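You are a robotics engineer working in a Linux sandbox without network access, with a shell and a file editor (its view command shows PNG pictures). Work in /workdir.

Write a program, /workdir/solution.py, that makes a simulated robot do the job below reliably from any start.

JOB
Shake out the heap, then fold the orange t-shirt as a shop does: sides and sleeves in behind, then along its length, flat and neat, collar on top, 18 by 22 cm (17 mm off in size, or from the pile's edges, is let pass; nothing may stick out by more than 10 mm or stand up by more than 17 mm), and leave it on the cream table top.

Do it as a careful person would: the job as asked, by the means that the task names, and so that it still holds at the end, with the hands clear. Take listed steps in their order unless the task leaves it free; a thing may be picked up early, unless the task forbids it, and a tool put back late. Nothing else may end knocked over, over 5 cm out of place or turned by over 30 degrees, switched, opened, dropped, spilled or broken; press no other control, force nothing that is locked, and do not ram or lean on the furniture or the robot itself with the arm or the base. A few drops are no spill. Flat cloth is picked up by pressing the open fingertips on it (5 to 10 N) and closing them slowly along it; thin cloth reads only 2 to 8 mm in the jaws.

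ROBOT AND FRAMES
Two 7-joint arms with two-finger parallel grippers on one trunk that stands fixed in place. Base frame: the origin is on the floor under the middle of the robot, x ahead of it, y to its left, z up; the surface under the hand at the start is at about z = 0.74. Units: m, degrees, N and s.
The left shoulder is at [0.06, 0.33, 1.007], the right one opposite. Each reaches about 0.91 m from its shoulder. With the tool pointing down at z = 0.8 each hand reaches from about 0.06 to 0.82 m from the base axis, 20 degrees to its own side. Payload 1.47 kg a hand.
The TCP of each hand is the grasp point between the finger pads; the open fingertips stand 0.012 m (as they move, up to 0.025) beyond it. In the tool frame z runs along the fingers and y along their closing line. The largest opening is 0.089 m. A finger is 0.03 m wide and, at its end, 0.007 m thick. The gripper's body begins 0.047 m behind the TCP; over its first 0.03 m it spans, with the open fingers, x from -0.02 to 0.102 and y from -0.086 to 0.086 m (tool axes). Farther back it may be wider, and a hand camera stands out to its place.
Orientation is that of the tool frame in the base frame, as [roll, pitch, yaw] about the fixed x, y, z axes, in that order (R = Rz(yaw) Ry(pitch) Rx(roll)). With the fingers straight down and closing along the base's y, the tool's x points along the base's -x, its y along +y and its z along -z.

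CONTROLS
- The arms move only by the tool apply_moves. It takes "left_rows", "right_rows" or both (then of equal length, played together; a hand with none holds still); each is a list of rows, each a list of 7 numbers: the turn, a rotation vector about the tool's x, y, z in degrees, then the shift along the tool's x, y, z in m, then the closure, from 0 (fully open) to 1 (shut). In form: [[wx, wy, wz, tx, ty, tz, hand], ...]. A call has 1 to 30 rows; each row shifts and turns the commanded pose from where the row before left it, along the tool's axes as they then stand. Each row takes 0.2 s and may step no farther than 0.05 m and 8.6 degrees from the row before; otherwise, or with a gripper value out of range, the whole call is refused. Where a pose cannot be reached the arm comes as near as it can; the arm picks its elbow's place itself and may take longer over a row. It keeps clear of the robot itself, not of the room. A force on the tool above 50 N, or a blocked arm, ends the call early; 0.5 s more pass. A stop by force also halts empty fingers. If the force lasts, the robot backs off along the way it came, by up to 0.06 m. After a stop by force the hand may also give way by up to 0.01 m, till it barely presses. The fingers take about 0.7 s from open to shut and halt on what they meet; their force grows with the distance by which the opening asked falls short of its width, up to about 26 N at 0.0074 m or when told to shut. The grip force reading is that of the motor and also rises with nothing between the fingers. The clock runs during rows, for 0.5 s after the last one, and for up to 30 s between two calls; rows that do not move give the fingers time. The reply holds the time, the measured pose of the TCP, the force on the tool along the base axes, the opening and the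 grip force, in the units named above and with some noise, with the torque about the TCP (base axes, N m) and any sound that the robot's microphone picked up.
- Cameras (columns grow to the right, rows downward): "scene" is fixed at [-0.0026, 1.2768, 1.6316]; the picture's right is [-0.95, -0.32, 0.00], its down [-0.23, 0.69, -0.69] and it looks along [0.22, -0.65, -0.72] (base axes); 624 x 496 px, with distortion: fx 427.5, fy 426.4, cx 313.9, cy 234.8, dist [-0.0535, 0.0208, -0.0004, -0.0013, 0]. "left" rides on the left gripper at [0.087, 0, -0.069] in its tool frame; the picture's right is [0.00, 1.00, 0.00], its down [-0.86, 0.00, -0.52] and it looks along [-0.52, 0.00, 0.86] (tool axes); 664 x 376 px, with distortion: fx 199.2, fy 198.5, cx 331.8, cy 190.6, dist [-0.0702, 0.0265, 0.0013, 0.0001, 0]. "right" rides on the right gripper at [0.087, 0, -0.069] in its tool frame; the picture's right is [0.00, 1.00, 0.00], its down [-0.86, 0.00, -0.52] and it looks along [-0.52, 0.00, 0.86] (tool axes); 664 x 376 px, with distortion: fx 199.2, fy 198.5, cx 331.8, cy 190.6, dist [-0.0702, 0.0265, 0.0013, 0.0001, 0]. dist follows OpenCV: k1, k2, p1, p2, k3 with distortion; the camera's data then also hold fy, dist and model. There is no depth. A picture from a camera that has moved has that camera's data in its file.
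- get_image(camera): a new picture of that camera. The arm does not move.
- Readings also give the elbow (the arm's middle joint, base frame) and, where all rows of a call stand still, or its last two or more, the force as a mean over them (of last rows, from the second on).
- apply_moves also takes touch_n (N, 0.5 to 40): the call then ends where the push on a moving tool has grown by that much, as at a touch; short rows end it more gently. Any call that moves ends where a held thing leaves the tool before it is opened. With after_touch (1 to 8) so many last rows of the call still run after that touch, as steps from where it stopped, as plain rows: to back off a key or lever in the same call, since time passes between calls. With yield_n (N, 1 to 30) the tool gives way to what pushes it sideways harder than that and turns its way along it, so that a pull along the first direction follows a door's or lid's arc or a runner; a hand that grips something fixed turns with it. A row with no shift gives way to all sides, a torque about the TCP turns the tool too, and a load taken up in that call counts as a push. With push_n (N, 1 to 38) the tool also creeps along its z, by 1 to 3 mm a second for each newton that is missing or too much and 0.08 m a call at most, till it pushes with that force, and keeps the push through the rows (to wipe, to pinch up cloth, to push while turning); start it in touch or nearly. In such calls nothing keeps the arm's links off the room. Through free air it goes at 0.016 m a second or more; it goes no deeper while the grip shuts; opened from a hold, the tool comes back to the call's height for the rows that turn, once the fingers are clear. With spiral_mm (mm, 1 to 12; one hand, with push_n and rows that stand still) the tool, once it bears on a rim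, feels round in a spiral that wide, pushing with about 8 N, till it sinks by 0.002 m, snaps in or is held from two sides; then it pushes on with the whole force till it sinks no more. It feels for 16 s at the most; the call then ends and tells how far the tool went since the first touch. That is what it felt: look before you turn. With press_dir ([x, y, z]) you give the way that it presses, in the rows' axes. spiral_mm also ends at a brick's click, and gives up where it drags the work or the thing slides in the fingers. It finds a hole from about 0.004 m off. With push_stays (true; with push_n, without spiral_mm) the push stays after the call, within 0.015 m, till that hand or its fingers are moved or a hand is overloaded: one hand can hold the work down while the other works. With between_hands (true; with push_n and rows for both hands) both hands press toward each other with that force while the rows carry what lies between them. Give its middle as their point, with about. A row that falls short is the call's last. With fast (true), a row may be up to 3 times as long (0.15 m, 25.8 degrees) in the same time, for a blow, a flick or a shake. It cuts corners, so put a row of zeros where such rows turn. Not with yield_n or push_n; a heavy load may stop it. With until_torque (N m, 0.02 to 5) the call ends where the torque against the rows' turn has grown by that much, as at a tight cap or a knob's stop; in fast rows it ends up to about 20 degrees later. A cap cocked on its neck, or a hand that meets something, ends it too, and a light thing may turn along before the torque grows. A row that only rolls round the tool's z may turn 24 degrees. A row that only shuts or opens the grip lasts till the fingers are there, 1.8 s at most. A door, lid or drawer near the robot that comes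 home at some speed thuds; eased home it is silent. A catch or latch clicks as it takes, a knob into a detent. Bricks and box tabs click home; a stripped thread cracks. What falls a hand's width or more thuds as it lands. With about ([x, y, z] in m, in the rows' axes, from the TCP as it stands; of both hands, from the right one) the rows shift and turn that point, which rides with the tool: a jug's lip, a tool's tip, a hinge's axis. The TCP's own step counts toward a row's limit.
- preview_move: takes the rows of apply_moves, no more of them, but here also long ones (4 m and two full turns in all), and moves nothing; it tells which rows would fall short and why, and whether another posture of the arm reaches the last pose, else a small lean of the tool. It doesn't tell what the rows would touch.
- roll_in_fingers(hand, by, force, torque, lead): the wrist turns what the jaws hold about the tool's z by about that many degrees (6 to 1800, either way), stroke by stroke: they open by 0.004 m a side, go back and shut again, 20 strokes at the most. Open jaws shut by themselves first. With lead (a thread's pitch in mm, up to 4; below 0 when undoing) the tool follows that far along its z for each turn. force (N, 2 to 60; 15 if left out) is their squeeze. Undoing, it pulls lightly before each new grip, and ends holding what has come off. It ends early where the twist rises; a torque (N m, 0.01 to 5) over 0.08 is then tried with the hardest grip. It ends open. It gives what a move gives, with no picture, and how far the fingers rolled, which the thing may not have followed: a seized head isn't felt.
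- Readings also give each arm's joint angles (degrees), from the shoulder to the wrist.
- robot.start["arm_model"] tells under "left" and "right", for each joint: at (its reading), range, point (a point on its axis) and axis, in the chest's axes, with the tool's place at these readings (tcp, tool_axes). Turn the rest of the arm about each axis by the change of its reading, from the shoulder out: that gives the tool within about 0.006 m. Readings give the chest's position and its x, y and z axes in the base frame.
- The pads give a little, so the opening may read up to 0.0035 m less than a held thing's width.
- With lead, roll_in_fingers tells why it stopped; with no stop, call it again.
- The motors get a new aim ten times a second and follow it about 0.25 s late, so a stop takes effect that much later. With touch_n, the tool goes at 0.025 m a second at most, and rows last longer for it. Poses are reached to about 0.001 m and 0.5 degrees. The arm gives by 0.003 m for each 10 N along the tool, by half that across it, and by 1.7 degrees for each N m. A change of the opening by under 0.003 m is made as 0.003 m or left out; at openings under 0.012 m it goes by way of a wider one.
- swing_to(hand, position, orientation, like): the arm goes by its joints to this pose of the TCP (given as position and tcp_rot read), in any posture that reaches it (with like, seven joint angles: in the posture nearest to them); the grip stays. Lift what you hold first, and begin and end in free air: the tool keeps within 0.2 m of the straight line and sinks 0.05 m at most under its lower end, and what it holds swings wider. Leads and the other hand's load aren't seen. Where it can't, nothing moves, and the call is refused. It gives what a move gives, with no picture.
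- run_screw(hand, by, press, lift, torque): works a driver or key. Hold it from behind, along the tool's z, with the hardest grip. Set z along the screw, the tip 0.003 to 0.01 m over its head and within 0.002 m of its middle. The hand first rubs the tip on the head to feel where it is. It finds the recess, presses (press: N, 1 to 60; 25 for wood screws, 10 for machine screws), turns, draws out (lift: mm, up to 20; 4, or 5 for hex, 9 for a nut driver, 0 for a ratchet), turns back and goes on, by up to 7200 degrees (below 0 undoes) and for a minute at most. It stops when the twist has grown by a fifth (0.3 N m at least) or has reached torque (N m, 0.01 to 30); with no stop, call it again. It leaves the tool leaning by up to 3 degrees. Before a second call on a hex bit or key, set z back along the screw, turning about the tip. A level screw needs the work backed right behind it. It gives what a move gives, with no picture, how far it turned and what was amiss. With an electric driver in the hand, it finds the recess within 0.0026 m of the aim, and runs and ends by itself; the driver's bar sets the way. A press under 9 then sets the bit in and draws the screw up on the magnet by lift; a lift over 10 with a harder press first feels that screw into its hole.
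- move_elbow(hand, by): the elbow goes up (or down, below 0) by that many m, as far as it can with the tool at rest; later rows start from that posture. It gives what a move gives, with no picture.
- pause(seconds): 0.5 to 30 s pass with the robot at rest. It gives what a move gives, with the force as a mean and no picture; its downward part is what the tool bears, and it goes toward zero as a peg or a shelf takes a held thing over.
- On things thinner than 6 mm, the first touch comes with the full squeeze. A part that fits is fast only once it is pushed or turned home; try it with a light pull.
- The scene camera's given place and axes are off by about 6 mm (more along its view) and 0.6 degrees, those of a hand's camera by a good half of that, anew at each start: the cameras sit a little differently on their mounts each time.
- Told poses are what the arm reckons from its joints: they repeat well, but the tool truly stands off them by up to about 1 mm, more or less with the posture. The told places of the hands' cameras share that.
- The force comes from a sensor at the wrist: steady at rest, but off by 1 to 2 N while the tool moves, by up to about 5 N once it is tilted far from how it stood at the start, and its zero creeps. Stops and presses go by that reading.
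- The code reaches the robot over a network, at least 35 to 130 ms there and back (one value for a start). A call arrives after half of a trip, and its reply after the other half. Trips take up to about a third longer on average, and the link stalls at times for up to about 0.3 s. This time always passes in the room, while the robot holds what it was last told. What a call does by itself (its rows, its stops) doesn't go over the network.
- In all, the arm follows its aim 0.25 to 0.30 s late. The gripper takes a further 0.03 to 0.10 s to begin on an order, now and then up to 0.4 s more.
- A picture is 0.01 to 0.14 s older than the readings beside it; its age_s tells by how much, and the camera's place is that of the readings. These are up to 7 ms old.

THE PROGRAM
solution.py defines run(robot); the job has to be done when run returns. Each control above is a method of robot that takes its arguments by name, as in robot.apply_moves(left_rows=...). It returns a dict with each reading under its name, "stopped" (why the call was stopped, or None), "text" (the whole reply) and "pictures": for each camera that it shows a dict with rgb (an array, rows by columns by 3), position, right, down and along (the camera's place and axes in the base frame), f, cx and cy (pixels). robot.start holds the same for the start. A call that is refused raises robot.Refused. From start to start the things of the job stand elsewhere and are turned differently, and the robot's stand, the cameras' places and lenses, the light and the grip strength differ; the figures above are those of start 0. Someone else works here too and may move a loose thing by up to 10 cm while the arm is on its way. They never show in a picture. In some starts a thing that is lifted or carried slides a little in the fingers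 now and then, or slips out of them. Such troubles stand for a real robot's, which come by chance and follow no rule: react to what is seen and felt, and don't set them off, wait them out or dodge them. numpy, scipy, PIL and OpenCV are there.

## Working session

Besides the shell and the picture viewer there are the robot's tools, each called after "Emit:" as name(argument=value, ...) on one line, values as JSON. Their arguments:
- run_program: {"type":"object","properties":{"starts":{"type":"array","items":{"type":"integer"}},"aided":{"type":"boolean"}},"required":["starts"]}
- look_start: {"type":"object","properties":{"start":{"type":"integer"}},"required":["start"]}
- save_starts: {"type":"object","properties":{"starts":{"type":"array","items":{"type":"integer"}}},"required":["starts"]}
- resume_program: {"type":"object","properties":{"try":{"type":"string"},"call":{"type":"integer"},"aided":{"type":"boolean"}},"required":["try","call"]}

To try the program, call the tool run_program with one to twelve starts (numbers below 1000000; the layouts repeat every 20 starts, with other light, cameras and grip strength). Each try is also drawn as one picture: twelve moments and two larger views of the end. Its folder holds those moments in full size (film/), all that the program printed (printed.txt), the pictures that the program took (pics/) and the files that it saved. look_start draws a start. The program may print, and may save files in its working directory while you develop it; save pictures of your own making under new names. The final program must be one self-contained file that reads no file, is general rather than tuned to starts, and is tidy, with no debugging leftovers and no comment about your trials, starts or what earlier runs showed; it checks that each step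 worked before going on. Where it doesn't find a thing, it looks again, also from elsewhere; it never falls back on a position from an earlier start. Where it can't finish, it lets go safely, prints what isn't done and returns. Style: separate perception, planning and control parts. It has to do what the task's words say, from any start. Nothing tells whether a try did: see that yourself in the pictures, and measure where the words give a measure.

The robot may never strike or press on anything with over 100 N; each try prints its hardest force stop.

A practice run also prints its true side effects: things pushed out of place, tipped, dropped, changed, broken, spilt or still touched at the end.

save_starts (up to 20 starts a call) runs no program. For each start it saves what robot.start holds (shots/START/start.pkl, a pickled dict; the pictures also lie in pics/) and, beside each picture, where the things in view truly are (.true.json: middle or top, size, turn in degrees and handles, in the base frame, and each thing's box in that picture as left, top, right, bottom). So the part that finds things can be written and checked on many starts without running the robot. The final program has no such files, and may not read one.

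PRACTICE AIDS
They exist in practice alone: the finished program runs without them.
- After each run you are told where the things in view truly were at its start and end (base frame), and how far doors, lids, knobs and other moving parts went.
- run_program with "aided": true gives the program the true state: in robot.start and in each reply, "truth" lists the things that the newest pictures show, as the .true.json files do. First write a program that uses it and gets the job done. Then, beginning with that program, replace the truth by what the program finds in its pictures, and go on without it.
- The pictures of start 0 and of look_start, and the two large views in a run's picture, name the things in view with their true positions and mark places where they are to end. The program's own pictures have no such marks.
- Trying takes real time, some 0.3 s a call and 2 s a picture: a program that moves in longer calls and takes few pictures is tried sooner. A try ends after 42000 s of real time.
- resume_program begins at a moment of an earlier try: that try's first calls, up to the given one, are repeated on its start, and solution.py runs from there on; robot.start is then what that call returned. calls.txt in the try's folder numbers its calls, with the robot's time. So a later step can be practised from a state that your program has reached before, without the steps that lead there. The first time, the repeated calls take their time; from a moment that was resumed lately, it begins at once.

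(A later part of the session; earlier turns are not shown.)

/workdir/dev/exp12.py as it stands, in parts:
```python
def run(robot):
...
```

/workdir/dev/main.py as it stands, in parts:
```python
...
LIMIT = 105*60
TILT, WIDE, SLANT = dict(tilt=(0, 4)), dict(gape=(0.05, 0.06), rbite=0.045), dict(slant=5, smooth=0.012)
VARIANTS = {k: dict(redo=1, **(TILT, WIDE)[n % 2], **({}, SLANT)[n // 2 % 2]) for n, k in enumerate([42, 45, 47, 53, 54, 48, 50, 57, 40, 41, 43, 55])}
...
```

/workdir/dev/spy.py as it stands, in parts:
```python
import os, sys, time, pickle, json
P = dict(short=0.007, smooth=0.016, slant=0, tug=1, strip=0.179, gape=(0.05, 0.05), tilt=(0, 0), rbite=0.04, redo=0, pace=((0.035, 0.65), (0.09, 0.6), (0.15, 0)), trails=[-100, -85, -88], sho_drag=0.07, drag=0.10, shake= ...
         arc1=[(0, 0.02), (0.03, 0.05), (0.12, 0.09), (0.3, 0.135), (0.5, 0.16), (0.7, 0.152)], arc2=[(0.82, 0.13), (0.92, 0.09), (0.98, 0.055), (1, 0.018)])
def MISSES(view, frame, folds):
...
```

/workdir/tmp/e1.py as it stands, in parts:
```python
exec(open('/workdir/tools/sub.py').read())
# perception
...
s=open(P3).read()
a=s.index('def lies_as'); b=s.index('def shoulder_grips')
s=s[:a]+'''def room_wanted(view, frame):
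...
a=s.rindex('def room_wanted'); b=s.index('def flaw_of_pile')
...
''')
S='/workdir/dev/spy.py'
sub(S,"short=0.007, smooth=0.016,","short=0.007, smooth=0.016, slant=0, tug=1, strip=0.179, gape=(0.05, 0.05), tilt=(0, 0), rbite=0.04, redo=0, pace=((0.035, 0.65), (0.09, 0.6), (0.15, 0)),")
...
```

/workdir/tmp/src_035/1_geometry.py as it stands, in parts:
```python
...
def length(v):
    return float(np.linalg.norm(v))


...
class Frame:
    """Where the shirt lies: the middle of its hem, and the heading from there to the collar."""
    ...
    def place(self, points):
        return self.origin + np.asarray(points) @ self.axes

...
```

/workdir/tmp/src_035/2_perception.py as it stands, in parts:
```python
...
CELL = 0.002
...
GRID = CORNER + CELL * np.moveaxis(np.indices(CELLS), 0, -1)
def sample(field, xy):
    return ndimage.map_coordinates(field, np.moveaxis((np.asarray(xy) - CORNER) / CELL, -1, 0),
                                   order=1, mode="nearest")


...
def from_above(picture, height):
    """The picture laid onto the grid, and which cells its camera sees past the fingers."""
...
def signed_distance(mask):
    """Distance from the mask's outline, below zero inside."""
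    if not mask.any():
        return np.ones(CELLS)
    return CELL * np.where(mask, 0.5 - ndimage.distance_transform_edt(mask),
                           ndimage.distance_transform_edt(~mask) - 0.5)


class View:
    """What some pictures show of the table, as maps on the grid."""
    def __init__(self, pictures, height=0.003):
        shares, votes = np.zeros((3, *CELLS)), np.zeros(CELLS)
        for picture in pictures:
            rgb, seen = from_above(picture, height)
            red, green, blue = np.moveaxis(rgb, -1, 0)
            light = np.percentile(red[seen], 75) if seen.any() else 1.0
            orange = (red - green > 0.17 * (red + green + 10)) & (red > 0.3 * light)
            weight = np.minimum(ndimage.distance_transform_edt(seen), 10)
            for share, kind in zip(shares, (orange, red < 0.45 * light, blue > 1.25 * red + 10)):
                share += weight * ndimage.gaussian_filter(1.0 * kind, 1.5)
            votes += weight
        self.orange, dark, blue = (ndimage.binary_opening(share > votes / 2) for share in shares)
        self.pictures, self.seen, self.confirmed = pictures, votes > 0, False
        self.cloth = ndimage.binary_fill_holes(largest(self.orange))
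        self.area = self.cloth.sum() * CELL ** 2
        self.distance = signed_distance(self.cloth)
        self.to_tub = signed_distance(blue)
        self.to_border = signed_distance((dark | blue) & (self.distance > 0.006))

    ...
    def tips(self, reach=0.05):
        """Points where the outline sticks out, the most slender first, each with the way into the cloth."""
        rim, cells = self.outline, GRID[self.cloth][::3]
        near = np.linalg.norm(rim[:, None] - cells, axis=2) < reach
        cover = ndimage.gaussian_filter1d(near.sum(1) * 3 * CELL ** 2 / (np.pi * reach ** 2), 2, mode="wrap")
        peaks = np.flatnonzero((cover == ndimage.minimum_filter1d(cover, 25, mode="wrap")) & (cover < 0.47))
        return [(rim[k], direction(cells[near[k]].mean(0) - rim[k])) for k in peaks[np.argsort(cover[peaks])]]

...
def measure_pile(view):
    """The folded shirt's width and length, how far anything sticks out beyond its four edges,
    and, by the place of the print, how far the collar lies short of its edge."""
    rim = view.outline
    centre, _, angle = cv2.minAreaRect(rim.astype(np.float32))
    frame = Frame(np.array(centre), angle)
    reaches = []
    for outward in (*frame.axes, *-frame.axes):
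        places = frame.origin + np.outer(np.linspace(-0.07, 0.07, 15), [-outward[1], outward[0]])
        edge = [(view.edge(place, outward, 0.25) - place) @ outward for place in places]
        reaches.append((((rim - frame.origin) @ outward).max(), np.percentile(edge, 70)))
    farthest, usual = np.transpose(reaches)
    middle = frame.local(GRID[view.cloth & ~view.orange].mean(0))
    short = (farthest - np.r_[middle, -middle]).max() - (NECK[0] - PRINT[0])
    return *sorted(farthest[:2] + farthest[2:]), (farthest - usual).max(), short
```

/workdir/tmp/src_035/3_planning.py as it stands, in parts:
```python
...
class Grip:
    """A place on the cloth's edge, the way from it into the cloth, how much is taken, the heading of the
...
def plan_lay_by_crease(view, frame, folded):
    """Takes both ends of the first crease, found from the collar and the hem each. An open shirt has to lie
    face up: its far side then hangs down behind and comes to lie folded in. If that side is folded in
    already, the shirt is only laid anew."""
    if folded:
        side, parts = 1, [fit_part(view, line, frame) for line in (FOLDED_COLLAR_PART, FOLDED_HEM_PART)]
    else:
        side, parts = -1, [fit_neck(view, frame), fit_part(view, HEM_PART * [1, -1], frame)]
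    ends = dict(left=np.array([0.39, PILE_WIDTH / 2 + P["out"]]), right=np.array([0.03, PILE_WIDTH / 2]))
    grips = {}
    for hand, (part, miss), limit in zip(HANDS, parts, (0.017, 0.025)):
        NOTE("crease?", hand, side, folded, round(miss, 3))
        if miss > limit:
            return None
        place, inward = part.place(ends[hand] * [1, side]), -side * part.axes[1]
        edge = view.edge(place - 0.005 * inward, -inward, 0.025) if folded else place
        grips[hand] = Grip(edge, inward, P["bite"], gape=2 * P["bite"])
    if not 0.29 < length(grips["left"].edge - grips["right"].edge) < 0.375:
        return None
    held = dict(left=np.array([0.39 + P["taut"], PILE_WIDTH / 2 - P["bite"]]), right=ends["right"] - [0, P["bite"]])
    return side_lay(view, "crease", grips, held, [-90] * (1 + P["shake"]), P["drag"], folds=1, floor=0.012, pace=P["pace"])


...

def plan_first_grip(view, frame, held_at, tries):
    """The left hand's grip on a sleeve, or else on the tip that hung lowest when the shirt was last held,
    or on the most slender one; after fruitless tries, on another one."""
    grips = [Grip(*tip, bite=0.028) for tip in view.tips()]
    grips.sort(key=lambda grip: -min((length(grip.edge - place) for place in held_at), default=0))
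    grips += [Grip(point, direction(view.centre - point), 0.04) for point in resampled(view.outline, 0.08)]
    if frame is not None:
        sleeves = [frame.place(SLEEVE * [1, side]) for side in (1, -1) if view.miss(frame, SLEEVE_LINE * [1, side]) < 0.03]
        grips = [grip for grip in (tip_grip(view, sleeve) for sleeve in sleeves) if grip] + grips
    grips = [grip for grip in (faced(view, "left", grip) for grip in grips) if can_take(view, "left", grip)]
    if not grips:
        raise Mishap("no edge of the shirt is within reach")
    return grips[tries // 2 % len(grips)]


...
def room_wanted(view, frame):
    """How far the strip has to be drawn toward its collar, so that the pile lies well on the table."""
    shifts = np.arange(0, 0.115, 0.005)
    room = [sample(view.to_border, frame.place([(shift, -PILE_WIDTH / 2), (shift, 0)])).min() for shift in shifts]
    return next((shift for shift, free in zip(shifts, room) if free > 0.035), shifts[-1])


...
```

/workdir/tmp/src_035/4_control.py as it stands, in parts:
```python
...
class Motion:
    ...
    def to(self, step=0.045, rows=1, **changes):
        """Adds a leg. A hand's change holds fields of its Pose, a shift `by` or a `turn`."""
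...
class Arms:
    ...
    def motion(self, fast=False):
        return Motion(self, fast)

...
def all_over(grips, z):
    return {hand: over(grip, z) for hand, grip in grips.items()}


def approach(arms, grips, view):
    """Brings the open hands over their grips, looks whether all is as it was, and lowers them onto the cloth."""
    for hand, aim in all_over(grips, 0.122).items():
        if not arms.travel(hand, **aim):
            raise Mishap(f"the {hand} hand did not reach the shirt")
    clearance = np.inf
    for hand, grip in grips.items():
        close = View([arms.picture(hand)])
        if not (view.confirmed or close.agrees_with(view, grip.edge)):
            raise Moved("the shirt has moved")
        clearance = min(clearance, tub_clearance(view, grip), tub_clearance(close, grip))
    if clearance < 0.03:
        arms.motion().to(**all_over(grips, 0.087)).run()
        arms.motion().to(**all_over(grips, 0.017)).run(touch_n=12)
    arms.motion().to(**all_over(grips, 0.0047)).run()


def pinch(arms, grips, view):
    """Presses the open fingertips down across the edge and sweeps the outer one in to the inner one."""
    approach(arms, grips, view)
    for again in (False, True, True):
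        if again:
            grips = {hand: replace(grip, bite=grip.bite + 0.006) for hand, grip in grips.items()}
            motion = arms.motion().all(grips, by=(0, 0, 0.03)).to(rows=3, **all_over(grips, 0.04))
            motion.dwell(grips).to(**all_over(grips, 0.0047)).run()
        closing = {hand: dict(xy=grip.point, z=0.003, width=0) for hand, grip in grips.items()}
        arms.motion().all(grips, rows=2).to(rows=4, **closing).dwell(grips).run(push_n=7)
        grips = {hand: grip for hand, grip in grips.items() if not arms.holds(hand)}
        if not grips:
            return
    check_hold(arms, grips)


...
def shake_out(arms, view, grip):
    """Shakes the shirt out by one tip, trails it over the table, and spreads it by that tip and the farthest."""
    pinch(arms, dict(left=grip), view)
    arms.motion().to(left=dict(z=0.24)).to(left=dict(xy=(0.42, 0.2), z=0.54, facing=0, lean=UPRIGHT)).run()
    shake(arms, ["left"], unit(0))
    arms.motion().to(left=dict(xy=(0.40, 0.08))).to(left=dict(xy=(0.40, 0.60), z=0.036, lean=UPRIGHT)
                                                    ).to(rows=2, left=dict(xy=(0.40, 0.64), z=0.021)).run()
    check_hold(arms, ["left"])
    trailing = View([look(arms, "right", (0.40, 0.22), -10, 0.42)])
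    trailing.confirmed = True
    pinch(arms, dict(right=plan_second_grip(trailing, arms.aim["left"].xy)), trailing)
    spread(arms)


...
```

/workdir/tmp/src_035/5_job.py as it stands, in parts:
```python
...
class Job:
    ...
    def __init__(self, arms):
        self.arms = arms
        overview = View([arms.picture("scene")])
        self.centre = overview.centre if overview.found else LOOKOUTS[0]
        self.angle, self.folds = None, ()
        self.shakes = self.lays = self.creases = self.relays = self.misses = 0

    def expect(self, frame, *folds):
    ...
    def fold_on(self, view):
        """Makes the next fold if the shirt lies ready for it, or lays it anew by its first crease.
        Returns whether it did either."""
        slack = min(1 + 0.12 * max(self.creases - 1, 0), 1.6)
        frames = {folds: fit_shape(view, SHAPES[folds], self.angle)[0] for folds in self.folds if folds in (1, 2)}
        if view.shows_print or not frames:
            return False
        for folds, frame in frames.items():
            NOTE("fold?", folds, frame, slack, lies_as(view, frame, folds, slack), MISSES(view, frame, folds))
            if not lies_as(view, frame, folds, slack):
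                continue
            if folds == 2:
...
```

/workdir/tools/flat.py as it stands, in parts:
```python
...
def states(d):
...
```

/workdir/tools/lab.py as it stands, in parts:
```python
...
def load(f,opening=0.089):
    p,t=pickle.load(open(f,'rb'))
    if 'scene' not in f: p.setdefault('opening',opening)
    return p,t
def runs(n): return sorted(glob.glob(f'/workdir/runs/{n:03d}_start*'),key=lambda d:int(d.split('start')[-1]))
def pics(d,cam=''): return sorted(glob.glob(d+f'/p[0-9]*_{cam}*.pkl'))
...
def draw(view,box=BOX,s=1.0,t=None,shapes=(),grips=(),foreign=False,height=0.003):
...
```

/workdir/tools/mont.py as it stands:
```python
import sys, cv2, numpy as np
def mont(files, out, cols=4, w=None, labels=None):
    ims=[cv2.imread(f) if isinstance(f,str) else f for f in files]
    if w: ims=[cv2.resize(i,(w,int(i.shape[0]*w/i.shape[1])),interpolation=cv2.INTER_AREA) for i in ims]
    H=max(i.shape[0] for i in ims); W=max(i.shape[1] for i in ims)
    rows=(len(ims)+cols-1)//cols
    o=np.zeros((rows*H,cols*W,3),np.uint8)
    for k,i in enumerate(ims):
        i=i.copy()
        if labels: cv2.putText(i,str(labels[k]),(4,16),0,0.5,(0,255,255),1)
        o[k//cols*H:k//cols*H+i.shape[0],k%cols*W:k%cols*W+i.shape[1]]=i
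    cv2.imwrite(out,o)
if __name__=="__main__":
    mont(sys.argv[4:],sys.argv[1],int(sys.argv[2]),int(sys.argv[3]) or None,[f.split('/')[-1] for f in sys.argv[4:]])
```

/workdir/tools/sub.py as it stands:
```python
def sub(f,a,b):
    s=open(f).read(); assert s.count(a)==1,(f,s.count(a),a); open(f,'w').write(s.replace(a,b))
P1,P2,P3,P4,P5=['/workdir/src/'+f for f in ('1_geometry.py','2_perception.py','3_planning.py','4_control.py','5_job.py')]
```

```bash
cd /workdir && ls runs | tail -3
```

```text
035_start57
036_start54
037_start54
```

View /workdir/tmp/a.png

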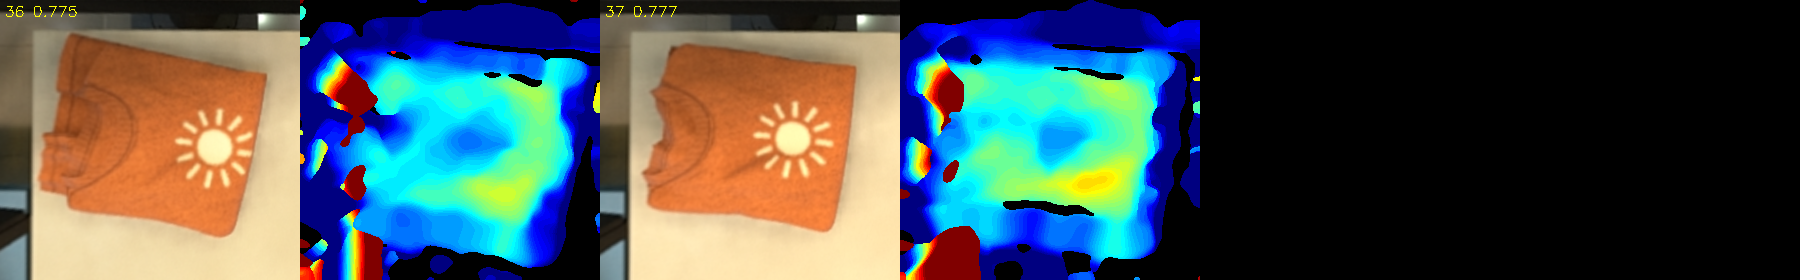

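```bash
cd /workdir && sed -n '/^13[6-9] /p;/^14[01] /p' runs/035_start43/log.txt | cut -c1-300; for s in 41 43 45 47 50 53 54 57; do echo "== $s"; awk '/## back/{f=1} /## hem left/{f=0} f' runs/035_start$s/log.txt | grep -E 'apply (8|9|10|11|12)r' | grep -oE '^[0-9]+ apply [0-9]+r|F[-0-9.]+ w[0-9.]+' | tr '\n' ' '; echo; done; sed -n '/^10[6-9] /p;/^11[0-6] /p' runs/035_start57/log.txt | cut -c1-230
cat > tmp/t31.py <<'E'
exec(open('/workdir/tools/flat.py').read().split("if __name__")[0])
ims=[];lab=[]
for f in pics('/workdir/runs/035_start57'):
    if 108<int(f.split('/p')[-1][:3])<116: ims.append(np.asarray(load(f)[0]['rgb'])[...,::-1].copy()); lab.append(f[-18:])
ims=ims[-2:]; lab=lab[-2:]
for no in (45,47,57,54):
    d=f'/workdir/runs/035_start{no}'; k,f,ok,ks=states(d)[-2] if states(d)[-1][0]==3 else states(d)[-1]
    v=View([load(d+f'/p{j:03d}_left.pkl')[0] for j in ks],0.005)
    im=draw(v,box=(0.14,0.6,-0.3,0.5),s=1.6,foreign=True); ims.append(cv2.resize(im,(664,376))); lab.append(f'{no} {room_wanted(v,f)}')
mont(ims,'/workdir/tmp/a.png',3,None,lab)
E
python3 tmp/t31.py
```

```text
136 apply 4r 100/2.3 t229.1 r[0.376,0.223,1.075] F-0.1 w86.8 q[42,38,40,54,-33,92,84] e[0.19,-0.16,1.21] 
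137 pic right [[0.416, 0.461, 0.748], [0.329, 0.416, 0.742], [0.356, 0.34, 0.741], [0.415, 0.504, 0.762]] [0.466, 0.451, 0.743] 0.796 0.35
138 apply 2r 52/1.4 t230.5 r[0.348,0.337,0.891] F2.2 w50.2 q[50,58,36,50,-33,71,89] e[0.21,-0.1,1.12] 
139 pic right [[0.416, 0.461, 0.748], [0.329, 0.416, 0.742], [0.356, 0.34, 0.741], [0.415, 0.504, 0.762]] [0.466, 0.451, 0.744] 0.796 0.35
140 apply 3r 69/1.7 t232.2 r[0.342,0.335,0.766] F1.3 w50.2 q[51,68,33,53,-34,62,89] e[0.22,-0.09,1.08] stopped in row 3 (right hand): the force on the tool passed its limit at 61 N (the reading stops so far: 1, the hardest at 61 N
141 apply 4r 89/2.2 t234.4 r[0.34,0.334,0.912] F0.2 w50.2 q[51,55,35,52,-29,72,88] e[0.2,-0.11,1.14]  stops so far: 1, the hardest at 61 N
== 41
125 apply 8r F7.1 w3.6 F10.6 w6.9 126 apply 10r F0.0 w3.6 F-0.2 w6.0 
== 43
111 apply 8r F7.5 w5.0 F9.4 w6.9 112 apply 10r F-0.2 w4.3 F-0.6 w5.0 
== 45
112 apply 8r F6.2 w3.5 F6.4 w5.9 113 apply 12r F-0.1 w3.5 F-0.1 w5.3 
== 47
132 apply 8r F6.9 w4.3 F8.4 w5.9 
== 50
108 apply 8r F5.4 w4.3 F7.8 w4.7 109 apply 10r F0.0 w4.0 F0.2 w4.0 
== 53
133 apply 8r F5.0 w4.7 F6.5 w6.7 134 apply 10r F-0.1 w4.7 F-0.2 w6.0 
== 54
102 apply 8r F7.9 w4.4 F6.3 w5.2 103 apply 10r F-0.2 w4.4 F-0.4 w5.2 
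== 57
108 apply 8r F6.1 w5.2 F7.8 w4.8 109 apply 11r F-0.8 w2.8 F-0.4 w2.0 
106 pic right [[0.354, -0.14, 0.753], [0.285, -0.107, 0.746], [0.396, 0.219, 0.745], [0.313, 0.204, 0.756]] [0.396, 0.288, 0.743] 0.779 0.52
107 apply 3r 26/1.8 t192.5 l[0.294,0.285,0.768] F2.8 w49.6 q[33,-20,-30,175,-23,24,-141] e[0.03,0.38,1.3] r[0.442,0.269,0.766] F4.6 w60.8 q[47,64,21,55,-22,62,75] e[0.24,-0.11,1.09] 
108 apply 8r 155/2.3 t194.8 l[0.299,0.26,0.77] F6.1 w5.2 q[37,-17,-27,173,-20,23,-138] e[0.04,0.38,1.3] r[0.437,0.241,0.769] F7.8 w4.8 q[42,56,22,70,-22,54,76] e[0.25,-0.13,1.13] 
109 apply 11r 139/2.9 t197.7 l[0.267,0.086,0.913] F-0.8 w2.8 q[60,-28,-9,152,-8,53,-142] e[0.02,0.41,1.29] r[0.408,0.054,0.912] F-0.4 w2.0 q[21,15,28,109,-6,60,61] e[0.17,-0.26,1.28] 
110 pic left [[0.357, -0.108, 0.755], [0.288, -0.075, 0.746], [0.249, 0.045, 0.774], [0.352, 0.042, 0.748]] [0.361, 0.075, 0.883] 0.91 0.31
111 pic right [[0.357, -0.108, 0.755], [0.288, -0.075, 0.746], [0.251, 0.044, 0.774], [0.352, 0.042, 0.748]] [0.361, 0.075, 0.883] 0.91 0.31
112 apply 6r 97/2.3 t200.0 l[0.25,-0.012,0.783] F0.5 w2.8 q[66,5,-4,147,-6,25,-144] e[0.1,0.26,1.29] r[0.388,-0.066,0.784] F0.9 w2.0 q[14,12,23,137,-4,35,50] e[0.16,-0.28,1.28] 
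113 apply 7r 92/2.2 t202.2 l[0.249,-0.02,0.865] F-0.8 w30.0 q[66,-6,-3,143,-6,41,-144] e[0.07,0.31,1.3] r[0.386,-0.075,0.865] F-0.3 w30.4 q[12,0,25,135,4,48,43] e[0.1,-0.3,1.3] 
114 pic left [[0.362, -0.106, 0.757], [0.289, -0.071, 0.746], [0.26, 0.021, 0.749], [0.355, 0.035, 0.745]] [0.336, -0.051, 0.818] 0.856 0.28
115 pic right [[0.362, -0.106, 0.757], [0.289, -0.071, 0.746], [0.26, 0.021, 0.749], [0.355, 0.035, 0.745]] [0.336, -0.051, 0.818] 0.856 0.28
116 apply 16r 171/4.0 t206.2 l[0.248,-0.02,0.859] F-0.7 w84.0 q[64,-8,-2,147,0,34,-127] e[0.07,0.32,1.3] r[0.386,-0.075,0.859] F-0.1 w84.0 q[11,3,27,132,-2,52,49] e[0.12,-0.29,1.3] 
```

View /workdir/tmp/a.png

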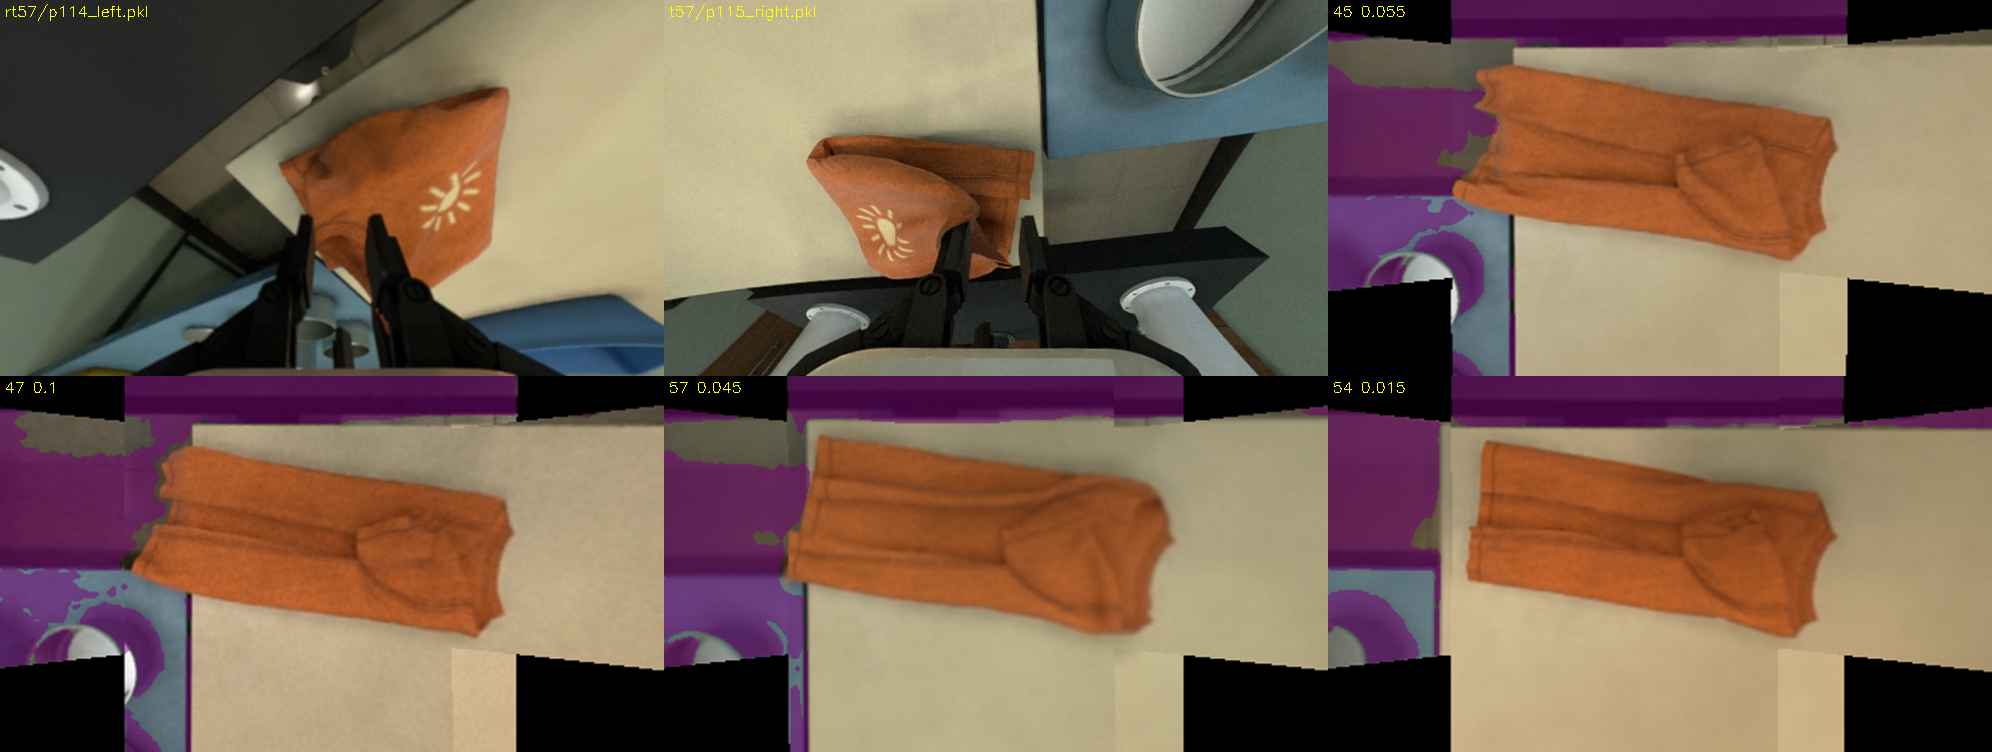

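```bash
cd /workdir && cat > tmp/t32.py <<'E'
exec(open('/workdir/tools/lab.py').read())
import re
def surveys(d):
    last=[]
    for l in open(d+'/log.txt'):
        m=re.match(r'(\d+) pic left',l)
        if m: last.append(int(m[1]))
        if l.startswith('## state'): yield (last[-4:-2] if 'state (3' in l and int(d.split('/')[-1][:3])>=35 else last[-2:]), l
if __name__=='__main__':
  for d in runs(35)+runs(34)+runs(32):
    out=[]
    for ks,l in list(surveys(d))[1::2]:
        p,t=load(d+f'/p{ks[0]:03d}_left.pkl'); v=View([p]); rgb,seen=from_above(p,0.003)
        rgb=cv2.GaussianBlur(rgb,(0,0),1.5); r,g,b=np.moveaxis(rgb,-1,0); light=np.percentile(r[seen],75)
        seen=ndimage.binary_erosion(seen,iterations=5)
        T=seen&(GRID[...,0]>0.22)&(GRID[...,0]<0.8)&(GRID[...,1]>-0.05)&(GRID[...,1]<0.75)&(v.distance>0.012)&(v.to_tub>0.04)
        C=seen&(v.distance<-0.006)
        rg=(r-g)/(r+g+10); rb=(r-b)/(r+b+10)
        O=C&v.orange; Pm=ndimage.binary_erosion(C&~v.orange,iterations=2)
        out.append([*np.percentile((r/light)[T],[0.1]),*np.percentile(rb[T],[0.1,99.9]),np.percentile(rg[T],99.9),np.percentile(rg[O],0.5),np.percentile(rb[O],0.5),np.percentile(rb[Pm],90) if Pm.any() else 0,np.percentile(r[O],99.9)])
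    o=np.array(out); print(d[-11:],'table r/l %.2f rb %.2f..%.2f rg %.2f | cloth rg %.2f rb %.2f | print rb %.2f | rmax %.0f'%(o[:,0].min(),o[:,1].min(),o[:,2].max(),o[:,3].max(),o[:,4].min(),o[:,5].min(),o[:,6].max(),o[:,7].max()))
E
python3 tmp/t32.py
```

```text
035_start40 table r/l 0.86 rb 0.13..0.18 rg 0.05 | cloth rg 0.18 rb 0.39 | print rb 0.26 | rmax 219
035_start41 table r/l 0.41 rb 0.09..0.20 rg 0.05 | cloth rg 0.17 rb 0.37 | print rb 0.26 | rmax 193
035_start42 table r/l 0.70 rb 0.07..0.14 rg 0.02 | cloth rg 0.26 rb 0.49 | print rb 0.00 | rmax 170
035_start43 table r/l 0.73 rb 0.08..0.18 rg 0.05 | cloth rg 0.18 rb 0.40 | print rb 0.29 | rmax 255
035_start45 table r/l 0.80 rb 0.11..0.21 rg 0.07 | cloth rg 0.18 rb 0.39 | print rb 0.26 | rmax 208
035_start47 table r/l 0.70 rb 0.14..0.21 rg 0.07 | cloth rg 0.17 rb 0.37 | print rb 0.26 | rmax 208
035_start48 table r/l 0.76 rb 0.04..0.15 rg 0.03 | cloth rg 0.18 rb 0.44 | print rb 0.42 | rmax 255
035_start50 table r/l 0.77 rb 0.06..0.17 rg 0.05 | cloth rg 0.17 rb 0.37 | print rb 0.23 | rmax 241
035_start53 table r/l 0.75 rb 0.10..0.18 rg 0.05 | cloth rg 0.17 rb 0.36 | print rb 0.25 | rmax 216
035_start54 table r/l 0.69 rb 0.16..0.22 rg 0.07 | cloth rg 0.21 rb 0.44 | print rb 0.00 | rmax 221
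035_start55 table r/l 0.84 rb 0.07..0.19 rg 0.06 | cloth rg 0.18 rb 0.38 | print rb 0.24 | rmax 222
035_start57 table r/l 0.72 rb 0.12..0.17 rg 0.04 | cloth rg 0.19 rb 0.41 | print rb 0.33 | rmax 201
034_start22 table r/l 0.66 rb 0.10..0.21 rg 0.07 | cloth rg 0.27 rb 0.51 | print rb 0.00 | rmax 174
034_start24 table r/l 0.72 rb 0.05..0.15 rg 0.03 | cloth rg 0.16 rb 0.34 | print rb 0.33 | rmax 200
034_start25 table r/l 0.80 rb 0.02..0.16 rg 0.05 | cloth rg 0.23 rb 0.43 | print rb 0.00 | rmax 255
034_start27 table r/l 0.63 rb 0.13..0.20 rg 0.07 | cloth rg 0.18 rb 0.39 | print rb 0.19 | rmax 255
034_start28 table r/l 0.74 rb 0.15..0.23 rg 0.08 | cloth rg 0.30 rb 0.55 | print rb 0.00 | rmax 202
034_start29 table r/l 0.71 rb 0.12..0.18 rg 0.05 | cloth rg 0.27 rb 0.52 | print rb 0.00 | rmax 204
034_start30 table r/l 0.71 rb 0.09..0.16 rg 0.04 | cloth rg 0.17 rb 0.36 | print rb 0.24 | rmax 179
034_start32 table r/l 0.62 rb 0.11..0.19 rg 0.05 | cloth rg 0.17 rb 0.37 | print rb 0.23 | rmax 192
034_start33 table r/l 0.68 rb 0.15..0.24 rg 0.08 | cloth rg 0.19 rb 0.40 | print rb 0.29 | rmax 253
034_start34 table r/l 0.62 rb 0.13..0.24 rg 0.08 | cloth rg 0.28 rb 0.55 | print rb 0.00 | rmax 237
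034_start36 table r/l 0.73 rb 0.05..0.15 rg 0.04 | cloth rg 0.16 rb 0.33 | print rb 0.23 | rmax 228
034_start37 table r/l 0.73 rb 0.12..0.18 rg 0.06 | cloth rg 0.27 rb 0.50 | print rb 0.00 | rmax 207
/032_start0 table r/l 0.87 rb 0.06..0.14 rg 0.01 | cloth rg 0.18 rb 0.41 | print rb 0.32 | rmax 183
/032_start1 table r/l 0.74 rb 0.07..0.14 rg 0.03 | cloth rg 0.26 rb 0.49 | print rb 0.00 | rmax 181
/032_start2 table r/l 0.78 rb 0.08..0.17 rg 0.04 | cloth rg 0.25 rb 0.51 | print rb 0.00 | rmax 225
/032_start3 table r/l 0.84 rb 0.16..0.23 rg 0.07 | cloth rg 0.19 rb 0.41 | print rb 0.28 | rmax 211
/032_start4 table r/l 0.87 rb 0.13..0.18 rg 0.05 | cloth rg 0.18 rb 0.39 | print rb 0.26 | rmax 230
/032_start5 table r/l 0.86 rb 0.11..0.18 rg 0.05 | cloth rg 0.26 rb 0.52 | print rb 0.00 | rmax 232
/032_start7 table r/l 0.87 rb 0.10..0.20 rg 0.06 | cloth rg 0.18 rb 0.38 | print rb 0.23 | rmax 213
/032_start8 table r/l 0.80 rb 0.11..0.20 rg 0.05 | cloth rg 0.27 rb 0.54 | print rb 0.00 | rmax 185
032_start10 table r/l 0.82 rb 0.11..0.18 rg 0.05 | cloth rg 0.27 rb 0.50 | print rb 0.00 | rmax 184
032_start11 table r/l 0.84 rb 0.08..0.17 rg 0.03 | cloth rg 0.17 rb 0.39 | print rb 0.28 | rmax 183
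032_start14 table r/l 0.81 rb 0.11..0.17 rg 0.04 | cloth rg 0.26 rb 0.53 | print rb 0.00 | rmax 190
032_start15 table r/l 0.86 rb 0.09..0.14 rg 0.03 | cloth rg 0.17 rb 0.37 | print rb 0.22 | rmax 226
```

```bash
cd /workdir && for d in runs/035_start* runs/034_start*; do echo -n "$d: "; grep -B1 '## state' $d/log.txt | grep pic | awk '{printf "%s ", $NF}'; echo; done; cat shots/0/*.true.json 2>/dev/null | head -60; ls shots/0 shots/0/pics; cat start0/pics/000_scene.json | head -30
```

```text
runs/035_start40: 0.2 0.76 0.61 0.63 0.81 0.78 0.71 
runs/035_start41: 0.2 0.75 0.59 0.74 0.72 0.51 0.52 
runs/035_start42: 0.2 0.74 0.77 0.68 0.66 0.71 0.47 0.47 0.46 
runs/035_start43: 0.2 0.62 0.73 0.73 0.5 0.5 0.35 
runs/035_start45: 0.2 0.68 0.8 0.74 0.5 0.49 0.33 
runs/035_start47: 0.2 0.74 0.64 0.73 0.75 0.5 0.49 
runs/035_start48: 0.2 0.7 0.66 0.75 0.51 0.51 0.63 
runs/035_start50: 0.2 0.74 0.76 0.72 0.47 0.47 0.34 
runs/035_start53: 0.2 0.74 0.63 0.72 0.75 0.51 0.51 
runs/035_start54: 0.2 0.73 0.78 0.75 0.5 0.5 0.28 
runs/035_start55: 0.2 0.74 0.63 0.72 0.79 0.77 
runs/035_start57: 0.2 0.7 0.8 0.73 0.52 0.52 0.53 
runs/034_start22: 0.2 0.73 0.79 0.72 0.52 0.53 
runs/034_start24: 0.2 0.89 0.61 0.72 0.75 0.5 0.52 
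runs/034_start25: 0.2 0.71 0.74 0.73 0.52 0.51 0.74 0.52 0.51 0.74 0.51 0.51 0.74 0.52 0.51 0.74 0.52 0.51 0.75 0.52 0.51 0.49 0.65 0.59 
runs/034_start27: 0.2 0.76 0.59 0.73 0.72 0.49 0.75 0.5 0.5 0.75 0.51 0.49 0.74 0.52 0.51 0.76 0.52 0.5 0.76 0.52 0.5 0.74 0.52 0.51 0.76 0.52 0.51 
runs/034_start28: 0.2 0.66 0.77 0.74 0.52 0.52 
runs/034_start29: 0.2 0.67 0.69 0.72 0.52 0.53 
runs/034_start30: 0.2 0.65 0.75 0.73 0.74 0.52 0.52 
runs/034_start32: 0.2 0.74 0.81 0.69 0.75 0.5 0.51 
runs/034_start33: 0.2 0.72 0.65 0.69 0.72 0.75 0.68 0.7 0.75 0.65 0.57 0.56 0.63 
runs/034_start34: 0.2 0.7 0.77 0.73 0.51 0.51 
runs/034_start36: 0.2 0.72 0.79 0.72 0.75 0.52 0.52 
runs/034_start37: 0.2 0.72 0.76 0.72 0.52 0.52 
shots/0:
pics
start.pkl

shots/0/pics:
000_left.json
000_left.png
000_left.true.json
000_right.json
000_right.png
000_right.true.json
000_scene.json
000_scene.png
000_scene.true.json
{"position": [-0.0026, 1.2768, 1.6316], "right": [-0.9475, -0.3199, 0.0], "down": [-0.2319, 0.6869, -0.6888], "along": [0.2203, -0.6526, -0.725], "f": 427.5, "cx": 313.9, "cy": 234.8, "fy": 426.4, "dist": [-0.0535, 0.0208, -0.0004, -0.0013, 0], "model": "radial", "age_s": 0.064}
```

View /workdir/runs/037_start54/film.png

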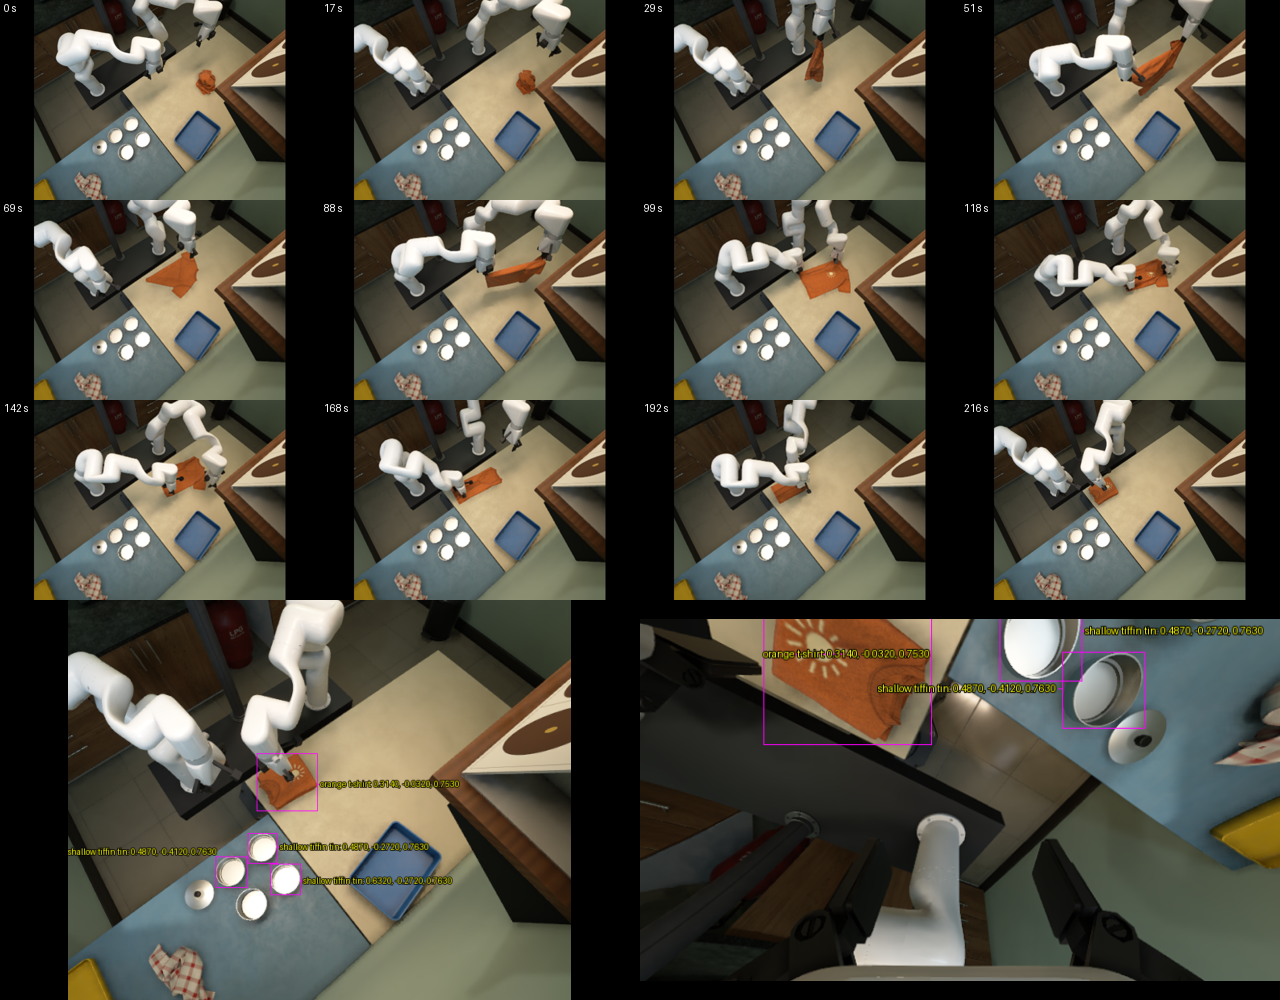

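```bash
cd /workdir && python3 - <<'E'
exec(open('tools/sub.py').read())
# colours
sub(P2,"""            orange = (red - green > 0.17 * (red + green + 10)) & (red > 0.3 * light)
""","""            glaring = (red > 245) & (blue < 0.54 * red)
            orange = (red - green > 0.17 * (red + green + 10)) & (red > 0.3 * light) | glaring
            off_table = (red < 0.5 * light) | (blue > red + 5)
""")
sub(P2,"(orange, red < 0.45 * light, blue > 1.25 * red + 10)","(orange, off_table, blue > 1.25 * red + 10)")
sub(P2,"self.orange, dark, blue = (","self.orange, off_table, tub = (")
sub(P2,"signed_distance(blue)","signed_distance(tub)")
sub(P2,"signed_distance((dark | blue) & (self.distance > 0.006))","signed_distance(off_table & (self.distance > 0.006))")
# pile
sub(P2,"""    centre, _, angle = cv2.minAreaRect(rim.astype(np.float32))
    frame = Frame(np.array(centre), angle)
""","""    chords = (np.roll(rim, 15, axis=0) - rim) @ [1, 1j]
    frame = Frame(view.centre, np.angle((chords ** 4).sum(), deg=True) / 4)
""")
# re-lay gape
sub(P3,"""Grip(edge, inward, P["bite"], gape=2 * P["bite"])""","""Grip(edge, inward, P["bite"], gape=0.05 if folded else 2 * P["bite"])""")
# redo grip
sub(P3,'''def plan_first_grip(view, frame, held_at, tries):
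    """The left hand's grip on a sleeve, or else on the tip that hung lowest when the shirt was last held,
    or on the most slender one; after fruitless tries, on another one."""
    grips = [Grip(*tip, bite=0.028) for tip in view.tips()]
    grips.sort(key=lambda grip: -min((length(grip.edge - place) for place in held_at), default=0))
''','''def plan_first_grip(view, frame, shunned, tries, bite):
    """The left hand's grip on a sleeve, or else on the tip farthest from some places, or on the most
    slender one; after fruitless tries, on another one."""
    grips = [Grip(*tip, bite=bite) for tip in view.tips()]
    grips.sort(key=lambda grip: -min((length(grip.edge - place) for place in shunned), default=0))
''')
sub(P5,"""        self.angle, self.folds = None, ()
        shake_out(self.arms, view, plan_first_grip(view, frames[-1] if frames else None, self.arms.held_at.values(), self.misses + self.shakes))
""","""        shunned, bite = self.arms.held_at.values(), 0.028
        if 3 in self.folds:
            # At the collar's end of the pile, a small bite takes the hem alone.
            shunned, bite = [Frame(view.centre, self.angle).place([0.1, -0.03])], 0.02
        self.angle, self.folds = None, ()
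        shake_out(self.arms, view, plan_first_grip(view, frames[-1] if frames else None, shunned, self.misses + self.shakes, bite))
""")
# careful descent
sub(P4,"""    if clearance < 0.03:
        arms.motion().to(**all_over(grips, 0.087)).run()
        arms.motion().to(**all_over(grips, 0.017)).run(touch_n=12)
""","""    if clearance < 0.03 or heaped:
        arms.motion().to(**all_over(grips, 0.087 if clearance < 0.03 else 0.036)).run()
        arms.motion().to(**all_over(grips, 0.013)).run(touch_n=12)
""")
sub(P4,'''def approach(arms, grips, view):
    """Brings the open hands over their grips, looks whether all is as it was, and lowers them onto the cloth."""''','''def approach(arms, grips, view, heaped):
    """Brings the open hands over their grips, looks whether all is as it was, and lowers them onto the cloth:
    feeling their way where it is heaped or the tub is near."""''')
sub(P4,"def pinch(arms, grips, view):","def pinch(arms, grips, view, heaped=False):")
sub(P4,"    approach(arms, grips, view)\n","    approach(arms, grips, view, heaped)\n")
sub(P4,"pinch(arms, dict(left=grip), view)","pinch(arms, dict(left=grip), view, heaped=True)")
sub(P4,"""arms.aim["left"].xy)), trailing)""","""arms.aim["left"].xy)), trailing, heaped=True)""")
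# tolerance after the slide
sub(P5,"slack = min(1 + 0.12 * max(self.creases - 1, 0), 1.6)","slack = min(1 + 0.12 * max(self.creases - 1, 0), 1.6) + 0.3 * (self.folds == (2,))")
sub('dev/spy.py',"short=0.007, smooth=0.016, slant=0,","short=0.008, smooth=0.012, slant=5,")
sub('dev/spy.py',"tilt=(0, 0)","tilt=(0, 4)")
sub('dev/spy.py',"arc1=[(0, 0.02), (0.03, 0.05), (0.12, 0.09), (0.3, 0.135), (0.5, 0.16), (0.7, 0.152)], arc2=[(0.82, 0.13), (0.92, 0.09), (0.98, 0.055), (1, 0.018)]","arc1=[(0, 0.02), (0.03, 0.04), (0.15, 0.06), (0.5, 0.08), (0.7, 0.092), (0.85, 0.092)], arc2=[(0.97, 0.06), (1, 0.018)]")
E
cat > tmp/t33.py <<'E'
exec(open('/workdir/tmp/t32.py').read().split("if __name__")[0])
exec(open('/workdir/tools/flat.py').read().split("if __name__")[0])
for d in runs(35)+runs(34):
    out=[]
    for ks,l in surveys(d):
        k=int(l.split('(')[1][0]) if l.split('(')[1][0].isdigit() else 0
        v=View([load(d+f'/p{j:03d}_left.pkl')[0] for j in ks],(0.003,0.004,0.005,0.018)[k])
        inside=(GRID[...,0]>0.23)&(GRID[...,0]<0.8)&(GRID[...,1]>-0.04)&(GRID[...,1]<0.75)&(v.to_tub>0.03)&v.seen
        out.append('%s:%d%s'%(k,1e6*(v.cloth&~v.orange).sum()*CELL**2,'B%d'%((v.to_border<0)&inside).sum() if ((v.to_border<0)&inside).sum()>20 else ''))
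        if k==3 and v.shows_print: out.append(str(np.round(measure_pile(v),3))+' gap %.3f'%sample(v.to_border,v.outline).min())
        if len(out)>8: break
    S=[s for s in states(d) if s[0]==2 and s[1].origin[1]<-0.05]
    if S: v=View([load(d+f'/p{j:03d}_left.pkl')[0] for j in S[0][3]],0.005); out.append('back %.3f'%room_wanted(v,S[0][1]))
    print(d[-11:],*out)
E
python3 tmp/t33.py
```

```text
035_start40 0:0 0:1468 0:0 0:580 0:0 0:1056 1:0
035_start41 0:0 0:1568 0:0 0:1364 1:0 2:0 2:0 3:1540 [0.186 0.213 0.005 0.013] gap 0.015 back 0.000
035_start42 0:0 0:0 0:2288 1:0 1:0 1:0 2:0 2:0 1:0 back 0.000
035_start43 0:0 0:0 0:788 1:0 2:0 2:0 3:1548 [0.18  0.211 0.003 0.009] gap 0.017 0:1008B65 back 0.005
035_start45 0:0 0:0 0:1028 1:0 2:0 2:0 3:1584 [0.181 0.219 0.004 0.016] gap 0.006 0:1304 back 0.100
035_start47 0:0 0:1020 0:0 0:720 1:0 2:0 2:0 3:1288 [0.176 0.212 0.004 0.011] gap 0.021 back 0.100
035_start48 0:0 0:0 0:56 1:0 2:0 2:0 0:0
035_start50 0:0 0:0 0:1360 1:0 2:0 2:0 3:1924 [0.181 0.214 0.004 0.014] gap 0.024 0:1568 back 0.005
035_start53 0:0 0:1760 0:0 0:1500 1:0 2:0 2:0 3:1864 [0.185 0.211 0.007 0.007] gap 0.015 back 0.000
035_start54 0:0 0:0 0:896 1:0 2:0 2:0 3:1208 [ 0.197  0.206  0.012 -0.007] gap 0.015 0:0B188 back 0.015
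035_start55 0:0 0:436 0:0 0:764 0:0 0:1536
035_start57 0:0 0:0 0:1460 1:0 2:0 2:0 3:1540 [0.217 0.22  0.007 0.015] gap 0.006 0:60 back 0.055
034_start22 0:0 0:0 0:1804 1:0 2:0 2:0 3:2080 [0.2   0.211 0.006 0.008] gap 0.017 back 0.000
034_start24 0:0 0:3200 0:0 0:1668 1:0 2:0 2:0 3:2828 [ 0.184  0.208  0.006 -0.007] gap 0.007 back 0.055
034_start25 0:0B78 0:0 0:852 1:0 2:0 2:0 1:0 2:0 2:0 back 0.100
034_start27 0:0 0:1040 0:0 0:1084 1:0 2:0 1:0 2:0 2:0 back 0.100
034_start28 0:0 0:0 0:948 1:0 2:0 2:0 3:1300 [0.208 0.216 0.007 0.001] gap 0.013 back 0.000
034_start29 0:0 0:0 0:660 1:0 2:0 2:0 3:1940 [0.186 0.213 0.007 0.014] gap 0.011 back 0.000
034_start30 0:0 0:0 0:1696 1:0 1:0 2:0 2:0 3:2128 [0.189 0.215 0.01  0.008] gap 0.015 back 0.005
034_start32 0:0 0:0 0:1040 1:0 1:0 2:0 2:0 3:1604 [0.182 0.206 0.004 0.004] gap 0.021 back 0.000
034_start33 0:0 0:1180 0:0 0:680 1:0 0:812 1:0 1:0 0:892
034_start34 0:0B134 0:0 0:836 1:0 2:0 2:0 3:1084 [0.19  0.211 0.004 0.007] gap 0.019 back 0.005
034_start36 0:0B91 0:0 0:1656 1:0 1:0 2:0 2:0 3:2628 [0.184 0.21  0.008 0.004] gap 0.023 back 0.010
034_start37 0:0B131 0:0 0:1236 1:0 2:0 2:0 3:1676 [0.196 0.216 0.005 0.009] gap 0.011 back 0.050
```

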